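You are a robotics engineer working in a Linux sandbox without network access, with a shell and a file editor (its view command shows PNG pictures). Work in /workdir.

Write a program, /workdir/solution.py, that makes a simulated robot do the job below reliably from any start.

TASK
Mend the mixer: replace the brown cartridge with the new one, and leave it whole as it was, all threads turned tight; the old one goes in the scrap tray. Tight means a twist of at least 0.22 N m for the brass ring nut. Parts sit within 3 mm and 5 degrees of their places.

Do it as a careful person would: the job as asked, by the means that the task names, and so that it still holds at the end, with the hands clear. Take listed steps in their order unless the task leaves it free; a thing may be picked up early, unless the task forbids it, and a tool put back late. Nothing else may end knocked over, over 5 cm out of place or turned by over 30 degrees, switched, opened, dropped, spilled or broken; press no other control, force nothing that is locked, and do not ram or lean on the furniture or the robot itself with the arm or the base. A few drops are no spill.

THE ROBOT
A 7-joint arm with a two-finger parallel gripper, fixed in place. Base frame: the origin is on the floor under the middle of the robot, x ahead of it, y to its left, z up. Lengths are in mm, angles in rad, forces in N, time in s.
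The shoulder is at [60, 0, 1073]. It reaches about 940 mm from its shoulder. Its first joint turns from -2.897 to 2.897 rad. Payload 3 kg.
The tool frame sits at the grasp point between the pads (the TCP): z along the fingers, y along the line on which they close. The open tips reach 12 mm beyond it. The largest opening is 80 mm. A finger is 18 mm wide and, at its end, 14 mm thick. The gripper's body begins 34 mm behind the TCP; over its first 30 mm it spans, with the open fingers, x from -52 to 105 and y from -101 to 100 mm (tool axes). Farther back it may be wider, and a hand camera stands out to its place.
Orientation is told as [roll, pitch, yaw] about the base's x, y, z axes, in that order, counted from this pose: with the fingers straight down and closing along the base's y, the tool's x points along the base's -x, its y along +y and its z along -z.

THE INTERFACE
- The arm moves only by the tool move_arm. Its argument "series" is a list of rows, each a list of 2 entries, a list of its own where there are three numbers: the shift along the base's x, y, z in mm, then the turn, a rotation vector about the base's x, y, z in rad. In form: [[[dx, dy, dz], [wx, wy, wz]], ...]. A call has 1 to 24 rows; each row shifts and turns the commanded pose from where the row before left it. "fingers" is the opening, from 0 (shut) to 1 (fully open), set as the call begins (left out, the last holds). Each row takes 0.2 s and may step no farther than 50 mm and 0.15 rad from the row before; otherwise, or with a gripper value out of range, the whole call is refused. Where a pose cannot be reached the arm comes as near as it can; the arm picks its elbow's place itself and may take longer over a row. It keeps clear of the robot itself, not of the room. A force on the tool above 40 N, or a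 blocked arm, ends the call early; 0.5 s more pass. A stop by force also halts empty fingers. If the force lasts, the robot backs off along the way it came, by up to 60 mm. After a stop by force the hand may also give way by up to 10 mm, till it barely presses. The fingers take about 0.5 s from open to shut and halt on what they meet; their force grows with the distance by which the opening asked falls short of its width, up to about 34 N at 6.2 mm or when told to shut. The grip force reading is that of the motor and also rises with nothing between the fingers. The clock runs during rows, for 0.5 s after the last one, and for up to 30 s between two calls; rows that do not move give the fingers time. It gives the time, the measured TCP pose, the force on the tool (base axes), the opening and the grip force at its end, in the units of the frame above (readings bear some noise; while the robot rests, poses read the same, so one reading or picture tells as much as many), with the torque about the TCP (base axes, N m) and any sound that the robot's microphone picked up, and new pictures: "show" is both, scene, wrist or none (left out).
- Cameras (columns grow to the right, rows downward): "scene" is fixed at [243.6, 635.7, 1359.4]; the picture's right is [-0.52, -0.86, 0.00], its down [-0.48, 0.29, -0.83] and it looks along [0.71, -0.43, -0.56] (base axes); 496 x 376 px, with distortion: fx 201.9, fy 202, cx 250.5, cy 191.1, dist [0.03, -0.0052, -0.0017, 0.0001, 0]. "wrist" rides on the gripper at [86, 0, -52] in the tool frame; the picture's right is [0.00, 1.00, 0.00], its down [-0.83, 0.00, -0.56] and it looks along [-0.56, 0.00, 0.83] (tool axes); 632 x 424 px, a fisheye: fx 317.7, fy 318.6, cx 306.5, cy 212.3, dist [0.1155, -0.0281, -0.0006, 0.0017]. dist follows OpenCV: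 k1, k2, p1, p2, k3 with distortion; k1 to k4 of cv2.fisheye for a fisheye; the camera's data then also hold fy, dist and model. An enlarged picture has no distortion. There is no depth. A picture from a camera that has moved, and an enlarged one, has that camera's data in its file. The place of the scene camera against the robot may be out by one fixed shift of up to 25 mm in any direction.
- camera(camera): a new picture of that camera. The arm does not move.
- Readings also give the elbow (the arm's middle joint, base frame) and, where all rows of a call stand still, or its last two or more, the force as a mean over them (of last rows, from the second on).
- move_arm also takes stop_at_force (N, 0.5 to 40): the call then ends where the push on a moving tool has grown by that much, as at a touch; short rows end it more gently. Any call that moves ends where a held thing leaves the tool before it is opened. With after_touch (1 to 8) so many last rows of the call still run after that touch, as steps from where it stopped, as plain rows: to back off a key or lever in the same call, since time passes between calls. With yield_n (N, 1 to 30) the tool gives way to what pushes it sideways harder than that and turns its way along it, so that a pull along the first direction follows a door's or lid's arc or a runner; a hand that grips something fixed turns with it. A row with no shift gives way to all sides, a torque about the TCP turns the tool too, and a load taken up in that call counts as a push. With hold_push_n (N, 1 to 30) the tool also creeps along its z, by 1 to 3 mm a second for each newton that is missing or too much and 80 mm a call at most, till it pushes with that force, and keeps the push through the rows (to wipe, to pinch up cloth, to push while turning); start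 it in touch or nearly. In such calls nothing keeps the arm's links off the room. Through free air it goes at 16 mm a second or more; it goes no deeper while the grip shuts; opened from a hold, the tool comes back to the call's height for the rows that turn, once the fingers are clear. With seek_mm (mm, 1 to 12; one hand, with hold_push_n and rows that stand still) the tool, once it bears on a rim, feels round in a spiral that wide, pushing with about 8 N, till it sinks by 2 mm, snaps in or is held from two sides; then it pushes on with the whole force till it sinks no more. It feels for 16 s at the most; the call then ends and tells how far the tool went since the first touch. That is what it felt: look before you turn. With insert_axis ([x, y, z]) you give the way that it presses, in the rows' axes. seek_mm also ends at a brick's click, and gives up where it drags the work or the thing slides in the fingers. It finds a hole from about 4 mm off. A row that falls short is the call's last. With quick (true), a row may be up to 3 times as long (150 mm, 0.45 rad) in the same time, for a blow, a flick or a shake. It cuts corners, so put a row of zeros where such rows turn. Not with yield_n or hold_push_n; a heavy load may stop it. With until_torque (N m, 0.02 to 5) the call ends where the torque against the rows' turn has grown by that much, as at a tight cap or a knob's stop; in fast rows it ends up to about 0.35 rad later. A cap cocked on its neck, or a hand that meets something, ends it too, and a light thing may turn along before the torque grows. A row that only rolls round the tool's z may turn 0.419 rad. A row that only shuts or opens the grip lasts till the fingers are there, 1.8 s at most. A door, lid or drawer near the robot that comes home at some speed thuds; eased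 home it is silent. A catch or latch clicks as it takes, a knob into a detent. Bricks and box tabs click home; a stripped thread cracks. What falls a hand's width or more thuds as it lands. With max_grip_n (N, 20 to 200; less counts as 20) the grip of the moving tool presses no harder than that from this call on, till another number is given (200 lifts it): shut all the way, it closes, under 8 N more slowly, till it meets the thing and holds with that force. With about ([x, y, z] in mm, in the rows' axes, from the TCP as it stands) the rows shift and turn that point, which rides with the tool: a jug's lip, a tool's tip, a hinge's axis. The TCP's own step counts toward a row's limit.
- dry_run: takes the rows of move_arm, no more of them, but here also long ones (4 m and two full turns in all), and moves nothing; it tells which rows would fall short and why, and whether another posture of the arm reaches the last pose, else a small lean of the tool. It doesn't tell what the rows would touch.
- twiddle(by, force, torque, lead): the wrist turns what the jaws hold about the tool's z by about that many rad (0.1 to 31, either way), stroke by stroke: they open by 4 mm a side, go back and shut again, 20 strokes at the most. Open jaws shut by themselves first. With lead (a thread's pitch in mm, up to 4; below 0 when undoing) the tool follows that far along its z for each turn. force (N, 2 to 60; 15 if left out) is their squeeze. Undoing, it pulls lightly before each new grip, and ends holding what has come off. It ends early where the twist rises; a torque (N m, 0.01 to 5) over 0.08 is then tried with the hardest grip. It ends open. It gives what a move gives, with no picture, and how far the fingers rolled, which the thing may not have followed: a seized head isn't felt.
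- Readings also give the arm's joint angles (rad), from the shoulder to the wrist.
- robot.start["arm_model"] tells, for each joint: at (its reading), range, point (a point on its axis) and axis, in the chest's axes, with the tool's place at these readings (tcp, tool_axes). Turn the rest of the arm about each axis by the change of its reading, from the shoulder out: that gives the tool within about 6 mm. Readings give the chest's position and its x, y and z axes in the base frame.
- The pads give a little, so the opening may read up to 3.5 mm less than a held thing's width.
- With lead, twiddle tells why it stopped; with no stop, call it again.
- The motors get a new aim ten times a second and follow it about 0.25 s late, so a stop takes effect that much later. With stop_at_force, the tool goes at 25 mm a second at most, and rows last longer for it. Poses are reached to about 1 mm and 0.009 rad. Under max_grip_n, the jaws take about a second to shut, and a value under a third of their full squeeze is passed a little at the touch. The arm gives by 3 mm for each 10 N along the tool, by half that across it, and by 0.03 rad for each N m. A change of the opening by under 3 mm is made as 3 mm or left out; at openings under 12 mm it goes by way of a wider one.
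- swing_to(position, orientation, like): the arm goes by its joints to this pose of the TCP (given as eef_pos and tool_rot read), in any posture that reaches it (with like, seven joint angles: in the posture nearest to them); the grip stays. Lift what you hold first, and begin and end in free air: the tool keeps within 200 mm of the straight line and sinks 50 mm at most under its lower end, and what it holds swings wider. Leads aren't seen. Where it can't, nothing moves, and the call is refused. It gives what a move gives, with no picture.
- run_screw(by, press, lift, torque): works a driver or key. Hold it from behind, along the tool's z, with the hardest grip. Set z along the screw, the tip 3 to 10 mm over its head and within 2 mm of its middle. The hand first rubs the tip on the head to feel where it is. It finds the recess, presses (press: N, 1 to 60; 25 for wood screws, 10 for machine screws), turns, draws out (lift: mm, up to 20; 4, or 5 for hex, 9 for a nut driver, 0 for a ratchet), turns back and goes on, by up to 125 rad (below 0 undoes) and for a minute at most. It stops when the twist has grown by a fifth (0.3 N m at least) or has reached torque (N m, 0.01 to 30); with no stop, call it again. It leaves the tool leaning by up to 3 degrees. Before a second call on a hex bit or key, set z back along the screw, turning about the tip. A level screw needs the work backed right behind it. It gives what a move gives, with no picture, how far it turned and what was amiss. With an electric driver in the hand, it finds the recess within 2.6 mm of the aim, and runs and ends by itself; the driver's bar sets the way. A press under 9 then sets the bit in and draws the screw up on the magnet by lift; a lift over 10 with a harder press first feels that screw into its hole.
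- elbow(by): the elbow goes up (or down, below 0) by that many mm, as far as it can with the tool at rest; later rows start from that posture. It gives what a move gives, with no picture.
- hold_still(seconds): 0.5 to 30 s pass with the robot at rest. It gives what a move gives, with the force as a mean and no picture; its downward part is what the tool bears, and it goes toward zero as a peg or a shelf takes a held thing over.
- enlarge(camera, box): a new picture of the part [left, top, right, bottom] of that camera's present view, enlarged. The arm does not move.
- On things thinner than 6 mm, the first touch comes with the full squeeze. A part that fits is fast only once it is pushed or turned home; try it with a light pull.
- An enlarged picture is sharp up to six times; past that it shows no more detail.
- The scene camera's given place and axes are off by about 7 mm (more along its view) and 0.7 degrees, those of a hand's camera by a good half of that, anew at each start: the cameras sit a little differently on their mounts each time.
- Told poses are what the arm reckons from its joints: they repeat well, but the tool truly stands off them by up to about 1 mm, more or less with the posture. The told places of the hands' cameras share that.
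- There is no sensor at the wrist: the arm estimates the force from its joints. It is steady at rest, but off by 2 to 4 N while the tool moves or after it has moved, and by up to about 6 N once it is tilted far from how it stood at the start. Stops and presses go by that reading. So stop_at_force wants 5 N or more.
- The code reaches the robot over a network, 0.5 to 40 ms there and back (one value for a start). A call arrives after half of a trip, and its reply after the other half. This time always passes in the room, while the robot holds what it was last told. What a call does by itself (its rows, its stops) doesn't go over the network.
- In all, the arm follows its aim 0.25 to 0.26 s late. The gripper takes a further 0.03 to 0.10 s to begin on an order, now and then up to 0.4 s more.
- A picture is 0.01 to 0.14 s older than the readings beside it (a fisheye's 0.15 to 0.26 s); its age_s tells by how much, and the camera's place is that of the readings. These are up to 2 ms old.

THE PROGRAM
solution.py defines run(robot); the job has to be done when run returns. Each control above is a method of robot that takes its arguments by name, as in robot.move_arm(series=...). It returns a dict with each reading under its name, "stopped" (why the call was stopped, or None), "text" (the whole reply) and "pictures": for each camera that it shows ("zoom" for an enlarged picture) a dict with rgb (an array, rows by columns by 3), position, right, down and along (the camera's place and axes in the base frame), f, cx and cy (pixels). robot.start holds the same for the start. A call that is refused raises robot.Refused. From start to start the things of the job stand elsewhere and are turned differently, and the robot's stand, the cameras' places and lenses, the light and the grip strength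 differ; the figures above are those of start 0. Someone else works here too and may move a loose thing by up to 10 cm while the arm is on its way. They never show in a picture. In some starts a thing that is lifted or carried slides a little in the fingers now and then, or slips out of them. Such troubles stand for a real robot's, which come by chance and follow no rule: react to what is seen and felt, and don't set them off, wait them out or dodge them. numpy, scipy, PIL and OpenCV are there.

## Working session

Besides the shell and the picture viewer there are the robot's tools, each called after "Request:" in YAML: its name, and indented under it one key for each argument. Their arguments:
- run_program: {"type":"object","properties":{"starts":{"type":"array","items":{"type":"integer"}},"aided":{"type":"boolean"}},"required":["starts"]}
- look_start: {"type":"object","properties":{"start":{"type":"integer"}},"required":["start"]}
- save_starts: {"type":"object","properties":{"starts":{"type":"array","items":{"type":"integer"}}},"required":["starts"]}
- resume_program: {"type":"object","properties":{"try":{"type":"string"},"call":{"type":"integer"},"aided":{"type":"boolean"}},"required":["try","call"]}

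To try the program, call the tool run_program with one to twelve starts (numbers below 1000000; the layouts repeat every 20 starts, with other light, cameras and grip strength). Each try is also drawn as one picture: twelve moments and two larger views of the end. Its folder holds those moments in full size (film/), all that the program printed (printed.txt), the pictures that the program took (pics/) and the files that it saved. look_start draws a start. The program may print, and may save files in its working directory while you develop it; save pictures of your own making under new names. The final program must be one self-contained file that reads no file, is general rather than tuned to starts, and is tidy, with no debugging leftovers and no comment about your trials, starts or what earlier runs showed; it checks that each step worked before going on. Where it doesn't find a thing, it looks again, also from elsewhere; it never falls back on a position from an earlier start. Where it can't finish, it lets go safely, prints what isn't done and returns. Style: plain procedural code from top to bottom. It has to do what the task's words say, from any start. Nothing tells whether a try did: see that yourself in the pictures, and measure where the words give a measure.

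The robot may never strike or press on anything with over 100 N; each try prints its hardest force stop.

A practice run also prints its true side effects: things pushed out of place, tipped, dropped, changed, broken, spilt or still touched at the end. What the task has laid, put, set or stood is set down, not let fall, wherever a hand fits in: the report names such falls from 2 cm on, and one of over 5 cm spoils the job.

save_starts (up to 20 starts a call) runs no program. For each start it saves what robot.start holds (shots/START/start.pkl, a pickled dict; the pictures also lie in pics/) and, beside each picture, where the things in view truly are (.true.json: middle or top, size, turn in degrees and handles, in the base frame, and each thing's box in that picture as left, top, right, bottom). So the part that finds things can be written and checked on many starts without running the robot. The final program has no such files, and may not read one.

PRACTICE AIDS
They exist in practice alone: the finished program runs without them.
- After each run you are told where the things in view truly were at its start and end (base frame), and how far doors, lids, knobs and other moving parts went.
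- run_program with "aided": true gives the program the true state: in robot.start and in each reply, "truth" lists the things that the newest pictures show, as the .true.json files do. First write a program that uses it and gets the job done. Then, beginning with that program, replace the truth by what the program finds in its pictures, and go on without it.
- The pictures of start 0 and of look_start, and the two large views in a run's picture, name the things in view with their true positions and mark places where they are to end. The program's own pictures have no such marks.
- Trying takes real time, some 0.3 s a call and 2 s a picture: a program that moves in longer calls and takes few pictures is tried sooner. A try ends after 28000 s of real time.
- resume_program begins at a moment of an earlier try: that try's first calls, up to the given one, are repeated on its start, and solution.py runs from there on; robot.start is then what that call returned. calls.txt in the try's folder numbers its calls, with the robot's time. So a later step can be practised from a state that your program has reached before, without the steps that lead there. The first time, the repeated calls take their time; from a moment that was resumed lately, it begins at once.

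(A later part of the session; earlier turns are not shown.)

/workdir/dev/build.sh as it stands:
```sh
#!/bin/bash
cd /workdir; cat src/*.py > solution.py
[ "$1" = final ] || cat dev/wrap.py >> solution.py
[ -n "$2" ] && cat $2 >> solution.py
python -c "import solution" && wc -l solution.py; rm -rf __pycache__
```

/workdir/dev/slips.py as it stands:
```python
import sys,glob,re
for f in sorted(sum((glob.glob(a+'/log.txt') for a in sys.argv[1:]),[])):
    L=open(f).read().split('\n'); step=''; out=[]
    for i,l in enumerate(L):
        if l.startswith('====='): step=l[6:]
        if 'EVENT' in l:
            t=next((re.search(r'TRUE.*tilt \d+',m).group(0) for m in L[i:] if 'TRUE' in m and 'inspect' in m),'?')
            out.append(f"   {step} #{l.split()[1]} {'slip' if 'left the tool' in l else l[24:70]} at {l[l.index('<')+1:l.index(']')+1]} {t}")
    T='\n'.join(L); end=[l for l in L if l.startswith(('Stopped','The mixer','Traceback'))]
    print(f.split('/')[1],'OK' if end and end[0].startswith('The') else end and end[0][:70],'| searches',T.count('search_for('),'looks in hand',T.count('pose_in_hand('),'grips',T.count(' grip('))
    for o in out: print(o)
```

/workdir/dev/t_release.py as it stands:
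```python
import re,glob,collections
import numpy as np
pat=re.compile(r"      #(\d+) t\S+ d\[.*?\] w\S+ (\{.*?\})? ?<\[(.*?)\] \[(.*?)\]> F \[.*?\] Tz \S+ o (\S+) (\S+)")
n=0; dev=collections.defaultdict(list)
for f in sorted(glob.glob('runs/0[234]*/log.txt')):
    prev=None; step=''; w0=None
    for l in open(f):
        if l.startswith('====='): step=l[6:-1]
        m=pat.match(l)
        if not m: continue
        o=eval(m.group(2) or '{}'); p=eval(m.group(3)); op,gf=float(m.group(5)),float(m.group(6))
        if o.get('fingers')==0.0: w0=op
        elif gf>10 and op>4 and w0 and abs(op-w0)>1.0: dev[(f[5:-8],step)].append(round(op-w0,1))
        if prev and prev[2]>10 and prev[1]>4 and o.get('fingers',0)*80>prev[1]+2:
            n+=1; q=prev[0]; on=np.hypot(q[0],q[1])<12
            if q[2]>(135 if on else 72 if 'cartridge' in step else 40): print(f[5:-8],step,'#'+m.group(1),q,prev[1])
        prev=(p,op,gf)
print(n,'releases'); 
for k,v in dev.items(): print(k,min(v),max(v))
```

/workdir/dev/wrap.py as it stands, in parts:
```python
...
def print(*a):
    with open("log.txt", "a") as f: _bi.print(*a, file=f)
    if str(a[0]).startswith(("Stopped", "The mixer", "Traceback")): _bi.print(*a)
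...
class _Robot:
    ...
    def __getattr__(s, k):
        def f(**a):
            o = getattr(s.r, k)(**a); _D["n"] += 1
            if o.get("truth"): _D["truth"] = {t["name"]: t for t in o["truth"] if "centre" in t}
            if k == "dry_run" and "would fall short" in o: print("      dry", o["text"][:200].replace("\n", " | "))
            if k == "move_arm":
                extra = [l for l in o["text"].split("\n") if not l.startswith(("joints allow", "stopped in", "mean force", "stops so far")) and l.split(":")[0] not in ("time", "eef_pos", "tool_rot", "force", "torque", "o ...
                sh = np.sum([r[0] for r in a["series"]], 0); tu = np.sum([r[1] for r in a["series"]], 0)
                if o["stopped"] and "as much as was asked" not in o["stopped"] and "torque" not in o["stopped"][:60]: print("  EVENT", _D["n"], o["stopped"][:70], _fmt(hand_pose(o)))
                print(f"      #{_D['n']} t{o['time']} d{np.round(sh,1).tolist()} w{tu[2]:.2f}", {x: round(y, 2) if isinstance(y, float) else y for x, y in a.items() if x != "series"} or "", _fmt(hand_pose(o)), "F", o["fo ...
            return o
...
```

Request:
run_program:
  starts: [113,114,115,116,117,118,119,120,121,122]
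  aided: true

```text
start 113: the program ran to its end; ended at 653 s after 359 calls; force stops 0; side effects: none; picture: runs/050_start113/film.png
truly, at the start (base frame, mm): cartridge middle [428.0, 503.0, 774.0], turned -136.0 degrees; chrome dome middle [549.0, 267.0, 830.0], turned -45.0 degrees; chrome lever middle [530.0, 247.0, 864.0], turned -45.0 degrees; scrap tray top [638.0, 95.0, 744.0], turned -74.0 degrees
truly, at the end (base frame, mm): chrome dome middle [549.0, 267.0, 830.0], turned -45.0 degrees; chrome lever middle [530.0, 247.0, 864.0], turned -45.0 degrees; brown cartridge middle [640.0, 95.0, 778.0], turned -81.0 degrees; scrap tray top [638.0, 95.0, 744.0], turned -74.0 degrees; scrap tray middle [638.0, 95.0, 753.0], turned -74.0 degrees; tap leaflet middle [812.0, 357.0, 873.0], turned -55.0 degrees
The mixer is mended and the old cartridge is in the scrap tray.

start 114: the program ran to its end; ended at 646 s after 365 calls; force stops 0; side effects: none; picture: runs/050_start114/film.png
truly, at the start (base frame, mm): cartridge middle [469.0, 107.0, 774.0], turned 127.0 degrees; chrome dome middle [514.0, 231.0, 830.0], turned -45.0 degrees; chrome lever middle [494.0, 211.0, 864.0], turned -45.0 degrees; scrap tray top [649.0, 123.0, 744.0], turned -43.0 degrees; scrap tray middle [649.0, 123.0, 753.0], turned -43.0 degrees
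truly, at the end (base frame, mm): chrome dome middle [514.0, 231.0, 830.0], turned -45.0 degrees; chrome lever middle [494.0, 211.0, 864.0], turned -45.0 degrees; brown cartridge middle [648.0, 123.0, 778.0], turned -78.0 degrees; scrap tray top [649.0, 123.0, 744.0], turned -43.0 degrees; scrap tray middle [649.0, 123.0, 753.0], turned -43.0 degrees; tap leaflet middle [691.0, 417.0, 873.0], turned -26.0 degrees
The mixer is mended and the old cartridge is in the scrap tray.

start 115: the program ran to its end; ended at 1005 s after 469 calls; force stops 0; side effects: none; picture: runs/050_start115/film.png
truly, at the start (base frame, mm): cartridge middle [348.0, 468.0, 774.0], turned 98.0 degrees; chrome dome middle [300.0, 577.0, 830.0], turned 0.0 degrees; chrome lever middle [300.0, 549.0, 864.0], turned 0.0 degrees; scrap tray top [476.0, 584.0, 744.0], turned -9.0 degrees
truly, at the end (base frame, mm): chrome dome middle [300.0, 577.0, 830.0], turned 0.0 degrees; chrome lever middle [300.0, 549.0, 864.0], turned 0.0 degrees; brown cartridge middle [477.0, 586.0, 778.0], turned -36.0 degrees; scrap tray top [476.0, 584.0, 744.0], turned -9.0 degrees; scrap tray middle [476.0, 584.0, 753.0], turned -9.0 degrees; tap leaflet middle [317.0, 909.0, 873.0], turned 7.0 degrees
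The mixer is mended and the old cartridge is in the scrap tray.

start 116: the program ran to its end; ended at 773 s after 484 calls; force stops 0; side effects: none; picture: runs/050_start116/film.png
truly, at the start (base frame, mm): cartridge middle [564.0, 455.0, 774.0], turned 92.0 degrees; chrome dome middle [691.0, 337.0, 830.0], turned -45.0 degrees; chrome lever middle [671.0, 318.0, 864.0], turned -45.0 degrees; scrap tray top [801.0, 202.0, 744.0], turned -35.0 degrees
truly, at the end (base frame, mm): chrome dome middle [691.0, 337.0, 830.0], turned -45.0 degrees; chrome lever middle [671.0, 318.0, 864.0], turned -45.0 degrees; brown cartridge middle [803.0, 202.0, 778.0], turned -75.0 degrees; scrap tray top [801.0, 202.0, 744.0], turned -35.0 degrees; tap leaflet middle [908.0, 453.0, 873.0], turned -31.0 degrees; scrap tray middle [801.0, 202.0, 753.0], turned -35.0 degrees
The mixer is mended and the old cartridge is in the scrap tray.

start 117: the program ran to its end; ended at 640 s after 352 calls; force stops 0; side effects: none; picture: runs/050_start117/film.png
truly, at the start (base frame, mm): cartridge middle [578.0, 429.0, 774.0], turned -22.0 degrees; chrome dome middle [655.0, 302.0, 830.0], turned -45.0 degrees; chrome lever middle [636.0, 282.0, 864.0], turned -45.0 degrees; scrap tray top [804.0, 160.0, 744.0], turned -58.0 degrees
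truly, at the end (base frame, mm): chrome dome middle [655.0, 302.0, 830.0], turned -45.0 degrees; chrome lever middle [636.0, 282.0, 864.0], turned -45.0 degrees; brown cartridge middle [803.0, 158.0, 778.0], turned -78.0 degrees; scrap tray top [804.0, 160.0, 744.0], turned -58.0 degrees; tap leaflet middle [889.0, 351.0, 873.0], turned -49.0 degrees; scrap tray middle [804.0, 160.0, 753.0], turned -58.0 degrees
The mixer is mended and the old cartridge is in the scrap tray.

start 118: the program ran to its end; ended at 715 s after 416 calls; force stops 0; side effects: none; picture: runs/050_start118/film.png
truly, at the start (base frame, mm): cartridge middle [454.0, 462.0, 774.0], turned -179.0 degrees; chrome dome middle [585.0, 373.0, 830.0], turned -45.0 degrees; chrome lever middle [565.0, 353.0, 864.0], turned -45.0 degrees; scrap tray top [749.0, 236.0, 744.0], turned -62.0 degrees
truly, at the end (base frame, mm): chrome dome middle [585.0, 373.0, 830.0], turned -45.0 degrees; chrome lever middle [565.0, 353.0, 864.0], turned -45.0 degrees; brown cartridge middle [751.0, 235.0, 778.0], turned -71.0 degrees; scrap tray top [749.0, 236.0, 744.0], turned -62.0 degrees; scrap tray middle [749.0, 236.0, 753.0], turned -62.0 degrees; tap leaflet middle [747.0, 605.0, 873.0], turned -53.0 degrees
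The mixer is mended and the old cartridge is in the scrap tray.

start 119: the program ran to its end; ended at 633 s after 338 calls; force stops 0; side effects: none; picture: runs/050_start119/film.png
truly, at the start (base frame, mm): cartridge middle [387.0, 262.0, 774.0], turned 140.0 degrees; chrome dome middle [514.0, 231.0, 830.0], turned -45.0 degrees; chrome lever middle [494.0, 211.0, 864.0], turned -45.0 degrees; scrap tray top [691.0, 144.0, 744.0], turned -51.0 degrees
truly, at the end (base frame, mm): chrome dome middle [514.0, 231.0, 830.0], turned -45.0 degrees; chrome lever middle [494.0, 212.0, 864.0], turned -45.0 degrees; brown cartridge middle [694.0, 144.0, 778.0], turned -77.0 degrees; scrap tray top [691.0, 144.0, 744.0], turned -51.0 degrees; scrap tray middle [691.0, 144.0, 753.0], turned -51.0 degrees; tap leaflet middle [726.0, 458.0, 873.0], turned -61.0 degrees
The mixer is mended and the old cartridge is in the scrap tray.

start 120: the program ran to its end; ended at 647 s after 353 calls; force stops 0; side effects: none; picture: runs/050_start120/film.png
truly, at the start (base frame, mm): cartridge middle [513.0, 381.0, 774.0], turned -85.0 degrees; chrome dome middle [655.0, 373.0, 830.0], turned -45.0 degrees; chrome lever middle [636.0, 353.0, 864.0], turned -45.0 degrees; scrap tray top [664.0, 218.0, 744.0], turned -16.0 degrees
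truly, at the end (base frame, mm): chrome dome middle [655.0, 373.0, 830.0], turned -45.0 degrees; chrome lever middle [636.0, 353.0, 864.0], turned -45.0 degrees; brown cartridge middle [666.0, 218.0, 778.0], turned -70.0 degrees; scrap tray top [664.0, 218.0, 744.0], turned -16.0 degrees; scrap tray middle [664.0, 218.0, 753.0], turned -16.0 degrees; tap leaflet middle [718.0, 630.0, 873.0], turned -43.0 degrees
The mixer is mended and the old cartridge is in the scrap tray.

start 121: the program ran to its end; ended at 722 s after 381 calls; force stops 0; side effects: none; picture: runs/050_start121/film.png
truly, at the start (base frame, mm): cartridge middle [436.0, 407.0, 774.0], turned -101.0 degrees; chrome dome middle [585.0, 443.0, 830.0], turned -45.0 degrees; chrome lever middle [565.0, 424.0, 864.0], turned -45.0 degrees; scrap tray top [609.0, 277.0, 744.0], turned -11.0 degrees
truly, at the end (base frame, mm): chrome dome middle [585.0, 443.0, 830.0], turned -45.0 degrees; chrome lever middle [565.0, 424.0, 864.0], turned -45.0 degrees; brown cartridge middle [610.0, 277.0, 778.0], turned -63.0 degrees; scrap tray top [609.0, 277.0, 744.0], turned -11.0 degrees; tap leaflet middle [661.0, 633.0, 873.0], turned -32.0 degrees; scrap tray middle [609.0, 277.0, 753.0], turned -11.0 degrees
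The mixer is mended and the old cartridge is in the scrap tray.

start 122: the program ran to its end; ended at 748 s after 444 calls; force stops 0; side effects: none; picture: runs/050_start122/film.png
truly, at the start (base frame, mm): cartridge middle [326.0, 290.0, 774.0], turned 60.0 degrees; chrome dome middle [479.0, 267.0, 830.0], turned -45.0 degrees; chrome lever middle [459.0, 247.0, 864.0], turned -45.0 degrees; scrap tray top [503.0, 86.0, 744.0], turned -53.0 degrees; scrap tray middle [503.0, 86.0, 753.0], turned -53.0 degrees
truly, at the end (base frame, mm): chrome dome middle [479.0, 267.0, 830.0], turned -45.0 degrees; chrome lever middle [459.0, 247.0, 864.0], turned -45.0 degrees; brown cartridge middle [504.0, 86.0, 778.0], turned -79.0 degrees; scrap tray top [503.0, 86.0, 744.0], turned -53.0 degrees; tap leaflet middle [637.0, 426.0, 873.0], turned -24.0 degrees; scrap tray middle [503.0, 86.0, 753.0], turned -53.0 degrees
The mixer is mended and the old cartridge is in the scrap tray.
```

```bash
cd /workdir && python dev/slips.py 'runs/050*' | cut -c1-120; python dev/t_release.py | grep "^050"; grep -h finish_nut runs/050*/log.txt | sed 's/.*-> //; s/ \[.*//' | tr '\n' ' '
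```

```text
050_start113 OK | searches 0 looks in hand 13 grips 10
   take_off ring #65 slip at [-75.4, 112.3, 164.6] TRUE [-67.3, 80.3, 0.3] yaw -1 tilt 0
050_start114 OK | searches 0 looks in hand 11 grips 10
050_start115 OK | searches 2 looks in hand 9 grips 13
   take_off lever #36 slip at [0.5, 103.6, 165.1] TRUE [101.5, -7.4, -5.4] yaw 111 tilt 177
050_start116 OK | searches 0 looks in hand 10 grips 10
   take_off ring #65 slip at [-0.9, 304.2, 164.3] TRUE [-3.9, 273.9, 0.5] yaw -1 tilt 0
050_start117 OK | searches 0 looks in hand 10 grips 10
050_start118 OK | searches 0 looks in hand 12 grips 10
050_start119 OK | searches 0 looks in hand 10 grips 10
050_start120 OK | searches 0 looks in hand 10 grips 10
050_start121 OK | searches 0 looks in hand 11 grips 11
   take_off lever #38 slip at [-31.7, 208.5, 120.1] TRUE [-21.0, 192.2, -23.1] yaw -175 tilt 24
050_start122 OK | searches 0 looks in hand 11 grips 10
0.42 0.04 0.20 0.47 0.48 0.01 0.02 0.03 0.01 0.00 0.02 0.03 0.10 -0.04 -0.03 0.62 0.04 0.50 0.01 0.02 0.00 0.06 0.03 0.88 0.56 0.03 0.56 -0.03 0.60 0.02 0.03 0.01 0.02 0.01 0.02 -0.03 0.04 0.42 
```

```bash
cd /workdir && diff -r src dev/keep/src_050 && dev/build.sh final && grep -c "open(\|truth\|_D\b" solution.py; awk 'length>120' solution.py | wc -l; f=$(grep -l "finish_nut() -> 0.88" runs/050*/log.txt); echo $f; grep -B7 "finish_nut() -> 0.88" $f | sed -E 's/, / /g; s/^ +//; s/stopped in//; s/ t[0-9.]+//; s/: the torque.*//' | cut -c1-170; grep -il "crack" runs/0[345]*/log.txt | wc -l
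```

```text
1340 solution.py
0
0
runs/050_start118/log.txt
#333 d[0.0 0.0 -2.0] w0.00  <[0.2 -0.1 94.1] [0.5 0.1 68.7]> F [-2.1 1.2 5.9] Tz 0.13 o 47.2 36.2  
#334 d[0.1 0.2 -0.3] w-1.18 {'until_torque': 0.25} <[-0.2 -0.5 93.9] [0.5 0.1 2.0]> F [0.1 -0.9 4.9] Tz 0.33 o 46.8 35.7  
#335 d[0.1 0.2 -0.3] w-1.18 {'until_torque': 0.25} <[0.0 -0.7 93.6] [0.5 -0.1 -5.6]> F [-1.5 2.3 -0.8] Tz -0.37 o 46.8 35.5 STOP  row 4
#336 d[-0.0 -0.0 -0.0] w-0.03  <[0.0 -0.7 93.6] [0.5 -0.1 -5.6]> F [-1.3 1.7 -1.2] Tz 0.33 o 46.8 36.0  
#337 d[-0.0 -0.0 -0.0] w-0.03  <[0.1 -0.6 93.6] [0.5 -0.1 -7.0]> F [-0.9 0.5 -2.5] Tz 0.8 o 46.8 35.5  
#338 d[-0.0 -0.0 -0.0] w-0.03  <[0.2 -0.7 93.6] [0.5 -0.2 -8.9]> F [-2.4 -0.1 -1.5] Tz 0.81 o 46.8 35.2  
#339 d[0 0 0] w0.00 {'fingers': 0.87} <[0.2 -0.8 93.7] [0.5 -0.2 -10.3]> F [-1.7 0.1 -1.5] Tz -0.07 o 68.8 0.0  
finish_nut() -> 0.88 [#339 cpu 0.0]
0
```

Request:
run_program:
  starts: [3000,3002,3004,3006,3008,3010,3012,3014,3016,3018]
  aided: false

```text
start 3000: the program ran to its end; ended at 655 s after 354 calls; force stops 0; side effects: none; picture: runs/051_start3000/film.png
truly, at the start (base frame, mm): cartridge middle [514.0, 381.0, 774.0], turned -85.0 degrees; chrome dome middle [655.0, 373.0, 830.0], turned -45.0 degrees; chrome lever middle [636.0, 353.0, 864.0], turned -45.0 degrees; scrap tray top [665.0, 218.0, 744.0], turned -16.0 degrees; scrap tray middle [665.0, 218.0, 753.0], turned -16.0 degrees
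truly, at the end (base frame, mm): chrome dome middle [655.0, 373.0, 830.0], turned -45.0 degrees; chrome lever middle [636.0, 353.0, 864.0], turned -45.0 degrees; brown cartridge middle [667.0, 219.0, 778.0], turned -71.0 degrees; scrap tray top [665.0, 218.0, 744.0], turned -16.0 degrees; scrap tray middle [665.0, 218.0, 753.0], turned -16.0 degrees; tap leaflet middle [718.0, 629.0, 873.0], turned -43.0 degrees
The mixer is mended and the old cartridge is in the scrap tray.

start 3002: the program ran to its end; ended at 746 s after 407 calls; force stops 0; side effects: none; picture: runs/051_start3002/film.png
truly, at the start (base frame, mm): cartridge middle [326.0, 290.0, 774.0], turned 60.0 degrees; chrome dome middle [479.0, 267.0, 830.0], turned -45.0 degrees; chrome lever middle [459.0, 247.0, 864.0], turned -45.0 degrees; scrap tray top [503.0, 86.0, 744.0], turned -53.0 degrees; scrap tray middle [503.0, 86.0, 753.0], turned -53.0 degrees
truly, at the end (base frame, mm): chrome dome middle [479.0, 267.0, 830.0], turned -45.0 degrees; chrome lever middle [459.0, 247.0, 864.0], turned -44.0 degrees; brown cartridge middle [504.0, 87.0, 778.0], turned -79.0 degrees; scrap tray top [503.0, 86.0, 744.0], turned -53.0 degrees; tap leaflet middle [637.0, 426.0, 873.0], turned -24.0 degrees; scrap tray middle [503.0, 86.0, 753.0], turned -53.0 degrees
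The mixer is mended and the old cartridge is in the scrap tray.

start 3004: the program ran to its end; ended at 794 s after 437 calls; force stops 0; side effects: none; picture: runs/051_start3004/film.png
truly, at the start (base frame, mm): cartridge middle [355.0, 514.0, 774.0], turned 137.0 degrees; chrome dome middle [549.0, 408.0, 830.0], turned -45.0 degrees; chrome lever middle [530.0, 388.0, 864.0], turned -45.0 degrees; scrap tray top [592.0, 220.0, 744.0], turned -59.0 degrees
truly, at the end (base frame, mm): chrome dome middle [549.0, 408.0, 830.0], turned -45.0 degrees; chrome lever middle [530.0, 388.0, 864.0], turned -45.0 degrees; brown cartridge middle [593.0, 220.0, 778.0], turned -68.0 degrees; scrap tray top [592.0, 220.0, 744.0], turned -59.0 degrees; tap leaflet middle [763.0, 459.0, 873.0], turned -54.0 degrees; scrap tray middle [592.0, 220.0, 753.0], turned -59.0 degrees
The mixer is mended and the old cartridge is in the scrap tray.

start 3006: the program ran to its end; ended at 689 s after 383 calls; force stops 0; side effects: none; picture: runs/051_start3006/film.png
truly, at the start (base frame, mm): cartridge middle [437.0, 560.0, 774.0], turned 28.0 degrees; chrome dome middle [549.0, 408.0, 830.0], turned -45.0 degrees; chrome lever middle [530.0, 388.0, 864.0], turned -45.0 degrees; scrap tray top [619.0, 257.0, 744.0], turned -24.0 degrees
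truly, at the end (base frame, mm): chrome dome middle [549.0, 408.0, 830.0], turned -45.0 degrees; chrome lever middle [530.0, 388.0, 864.0], turned -45.0 degrees; brown cartridge middle [619.0, 258.0, 778.0], turned -65.0 degrees; scrap tray top [619.0, 257.0, 744.0], turned -24.0 degrees; scrap tray middle [619.0, 257.0, 753.0], turned -24.0 degrees; tap leaflet middle [698.0, 608.0, 873.0], turned -52.0 degrees
The mixer is mended and the old cartridge is in the scrap tray.

start 3008: the program ran to its end; ended at 723 s after 398 calls; force stops 0; side effects: none; picture: runs/051_start3008/film.png
truly, at the start (base frame, mm): cartridge middle [522.0, 394.0, 774.0], turned 125.0 degrees; chrome dome middle [655.0, 373.0, 830.0], turned -45.0 degrees; chrome lever middle [636.0, 353.0, 864.0], turned -45.0 degrees; scrap tray top [749.0, 248.0, 744.0], turned -58.0 degrees
truly, at the end (base frame, mm): chrome dome middle [655.0, 373.0, 830.0], turned -45.0 degrees; chrome lever middle [636.0, 353.0, 864.0], turned -45.0 degrees; brown cartridge middle [749.0, 247.0, 778.0], turned -71.0 degrees; scrap tray top [749.0, 248.0, 744.0], turned -58.0 degrees; scrap tray middle [749.0, 248.0, 753.0], turned -58.0 degrees; tap leaflet middle [882.0, 551.0, 873.0], turned -36.0 degrees
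The mixer is mended and the old cartridge is in the scrap tray.

start 3010: the program ran to its end; ended at 702 s after 405 calls; force stops 1, the hardest at 52 N; side effects: none; picture: runs/051_start3010/film.png
truly, at the start (base frame, mm): cartridge middle [472.0, 125.0, 774.0], turned -96.0 degrees; chrome dome middle [627.0, -150.0, 830.0], turned -90.0 degrees; chrome lever middle [599.0, -150.0, 864.0], turned -90.0 degrees; scrap tray top [611.0, -376.0, 744.0], turned -85.0 degrees
truly, at the end (base frame, mm): chrome dome middle [627.0, -150.0, 830.0], turned -90.0 degrees; chrome lever middle [599.0, -150.0, 864.0], turned -90.0 degrees; brown cartridge middle [613.0, -377.0, 778.0], turned -124.0 degrees; scrap tray top [611.0, -376.0, 744.0], turned -85.0 degrees; tap leaflet middle [873.0, -243.0, 873.0], turned -83.0 degrees; scrap tray middle [611.0, -376.0, 753.0], turned -85.0 degrees
The mixer is mended and the old cartridge is in the scrap tray.

start 3012: the program ran to its end; ended at 672 s after 362 calls; force stops 0; side effects: none; picture: runs/051_start3012/film.png
truly, at the start (base frame, mm): cartridge middle [633.0, -64.0, 774.0], turned -168.0 degrees; chrome dome middle [677.0, -300.0, 830.0], turned -90.0 degrees; chrome lever middle [649.0, -300.0, 864.0], turned -90.0 degrees; scrap tray top [729.0, -514.0, 744.0], turned -110.0 degrees
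truly, at the end (base frame, mm): chrome dome middle [677.0, -300.0, 830.0], turned -90.0 degrees; chrome lever middle [649.0, -300.0, 864.0], turned -90.0 degrees; brown cartridge middle [709.0, -497.0, 778.0], turned -128.0 degrees; scrap tray top [729.0, -514.0, 744.0], turned -110.0 degrees; scrap tray middle [729.0, -514.0, 753.0], turned -110.0 degrees; tap leaflet middle [963.0, -349.0, 873.0], turned -85.0 degrees
The mixer is mended and the old cartridge is in the scrap tray.

start 3014: the program ran to its end; ended at 648 s after 354 calls; force stops 0; side effects: none; picture: runs/051_start3014/film.png
truly, at the start (base frame, mm): cartridge middle [469.0, 107.0, 774.0], turned 127.0 degrees; chrome dome middle [514.0, 231.0, 830.0], turned -45.0 degrees; chrome lever middle [494.0, 211.0, 864.0], turned -45.0 degrees; scrap tray top [649.0, 123.0, 744.0], turned -43.0 degrees
truly, at the end (base frame, mm): chrome dome middle [514.0, 231.0, 830.0], turned -45.0 degrees; chrome lever middle [494.0, 211.0, 864.0], turned -45.0 degrees; brown cartridge middle [650.0, 123.0, 778.0], turned -78.0 degrees; scrap tray top [649.0, 123.0, 744.0], turned -43.0 degrees; scrap tray middle [649.0, 123.0, 753.0], turned -43.0 degrees; tap leaflet middle [691.0, 417.0, 873.0], turned -26.0 degrees
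The mixer is mended and the old cartridge is in the scrap tray.

start 3016: the program ran to its end; ended at 641 s after 346 calls; force stops 0; side effects: none; picture: runs/051_start3016/film.png
truly, at the start (base frame, mm): cartridge middle [564.0, 455.0, 774.0], turned 92.0 degrees; chrome dome middle [691.0, 337.0, 830.0], turned -45.0 degrees; chrome lever middle [671.0, 318.0, 864.0], turned -45.0 degrees; scrap tray top [801.0, 202.0, 744.0], turned -35.0 degrees
truly, at the end (base frame, mm): chrome dome middle [691.0, 337.0, 830.0], turned -44.0 degrees; chrome lever middle [671.0, 318.0, 864.0], turned -45.0 degrees; brown cartridge middle [803.0, 203.0, 778.0], turned -75.0 degrees; scrap tray top [801.0, 202.0, 744.0], turned -35.0 degrees; scrap tray middle [801.0, 202.0, 753.0], turned -35.0 degrees; tap leaflet middle [908.0, 453.0, 873.0], turned -31.0 degrees
The mixer is mended and the old cartridge is in the scrap tray.

start 3018: the program ran to its end; ended at 663 s after 361 calls; force stops 0; side effects: none; picture: runs/051_start3018/film.png
truly, at the start (base frame, mm): cartridge middle [455.0, 462.0, 774.0], turned -179.0 degrees; chrome dome middle [585.0, 373.0, 830.0], turned -45.0 degrees; chrome lever middle [565.0, 353.0, 864.0], turned -45.0 degrees; scrap tray top [749.0, 235.0, 744.0], turned -62.0 degrees
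truly, at the end (base frame, mm): chrome dome middle [585.0, 373.0, 830.0], turned -45.0 degrees; chrome lever middle [565.0, 353.0, 864.0], turned -45.0 degrees; brown cartridge middle [751.0, 236.0, 778.0], turned -71.0 degrees; scrap tray top [749.0, 235.0, 744.0], turned -62.0 degrees; scrap tray middle [749.0, 235.0, 753.0], turned -62.0 degrees; tap leaflet middle [747.0, 604.0, 873.0], turned -53.0 degrees
The mixer is mended and the old cartridge is in the scrap tray.
```

```bash
cd /workdir && cmp solution.py runs/051_start3000/solution.py && echo same file && cp solution.py dev/keep/solution_051_final.py; for r in runs/051_*; do echo $r $(awk '{print $4}' $r/calls.txt | sort | uniq -c | tr '\n' ' '); done; cat > dev/sheet2.py <<'EOF'
import sys,glob,cv2,numpy as np,os
rows=[]; S=76; N=20
for run in sys.argv[1:]:
    fs=[f for f in sorted(glob.glob(f'runs/{run}/pics/*.png')) if int(os.path.basename(f)[:3])>33]
    ims=[]
    for f in fs:
        im=np.ascontiguousarray(cv2.resize(cv2.imread(f)[::-1,::-1],(S,S),interpolation=cv2.INTER_AREA))
        cv2.putText(im,run[-2:]+':'+os.path.basename(f)[:3],(1,10),0,.36,(0,255,255),1); ims.append(im)
    while len(ims)%N: ims.append(np.zeros((S,S,3),np.uint8))
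    rows+=[np.hstack(ims[i:i+N]) for i in range(0,len(ims),N)]
cv2.imwrite('/tmp/m.png',np.vstack(rows))
EOF
python dev/sheet2.py $(ls runs | grep ^051_)
```

```text
same file
runs/051_start3000 6 camera 35 enlarge 313 move_arm
runs/051_start3002 7 camera 44 enlarge 356 move_arm
runs/051_start3004 6 camera 2 dry_run 40 enlarge 389 move_arm
runs/051_start3006 7 camera 40 enlarge 336 move_arm
runs/051_start3008 6 camera 37 enlarge 355 move_arm
runs/051_start3010 6 camera 35 enlarge 364 move_arm
runs/051_start3012 12 camera 35 enlarge 315 move_arm
runs/051_start3014 6 camera 35 enlarge 313 move_arm
runs/051_start3016 7 camera 35 enlarge 304 move_arm
runs/051_start3018 7 camera 37 enlarge 317 move_arm
```

View /tmp/m.png

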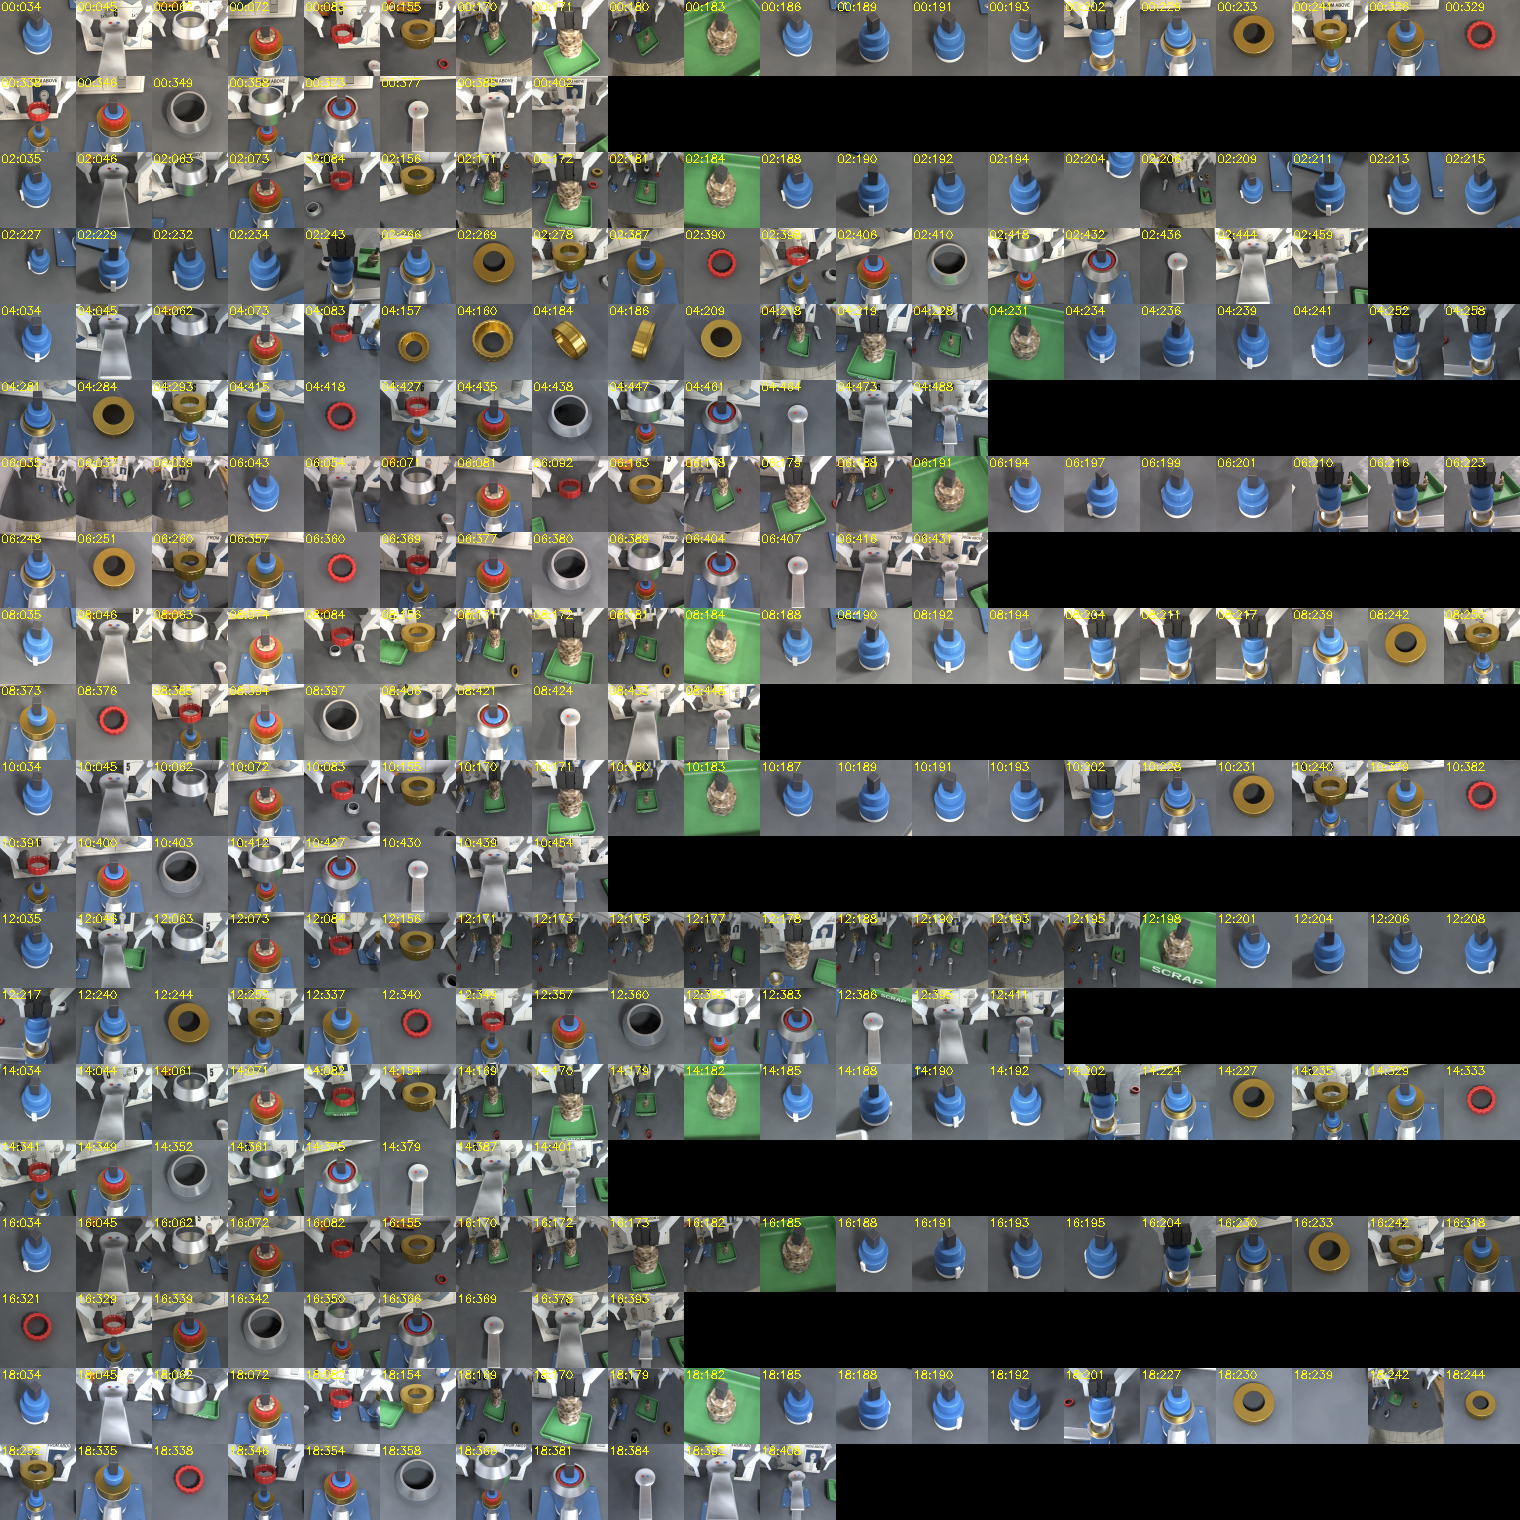

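```bash
cd /workdir && for r in runs/*_start41; do echo $r; cut -c1-160 $r/printed.txt; done; python -c "import ast;ast.parse(open('solution.py').read());print('ok')"; tail -4 solution.py
```

```text
runs/026_start41
Stopped because the nut does not go home. Not done: put on the nut, put on the ring, put on the dome, put on the lever.
ok
            print(f"Stopped because {trouble}. Not done: {left}.")
            return
    settle(job, raised(job.aim, 60))
    print("The mixer is mended and the old cartridge is in the scrap tray.")
```

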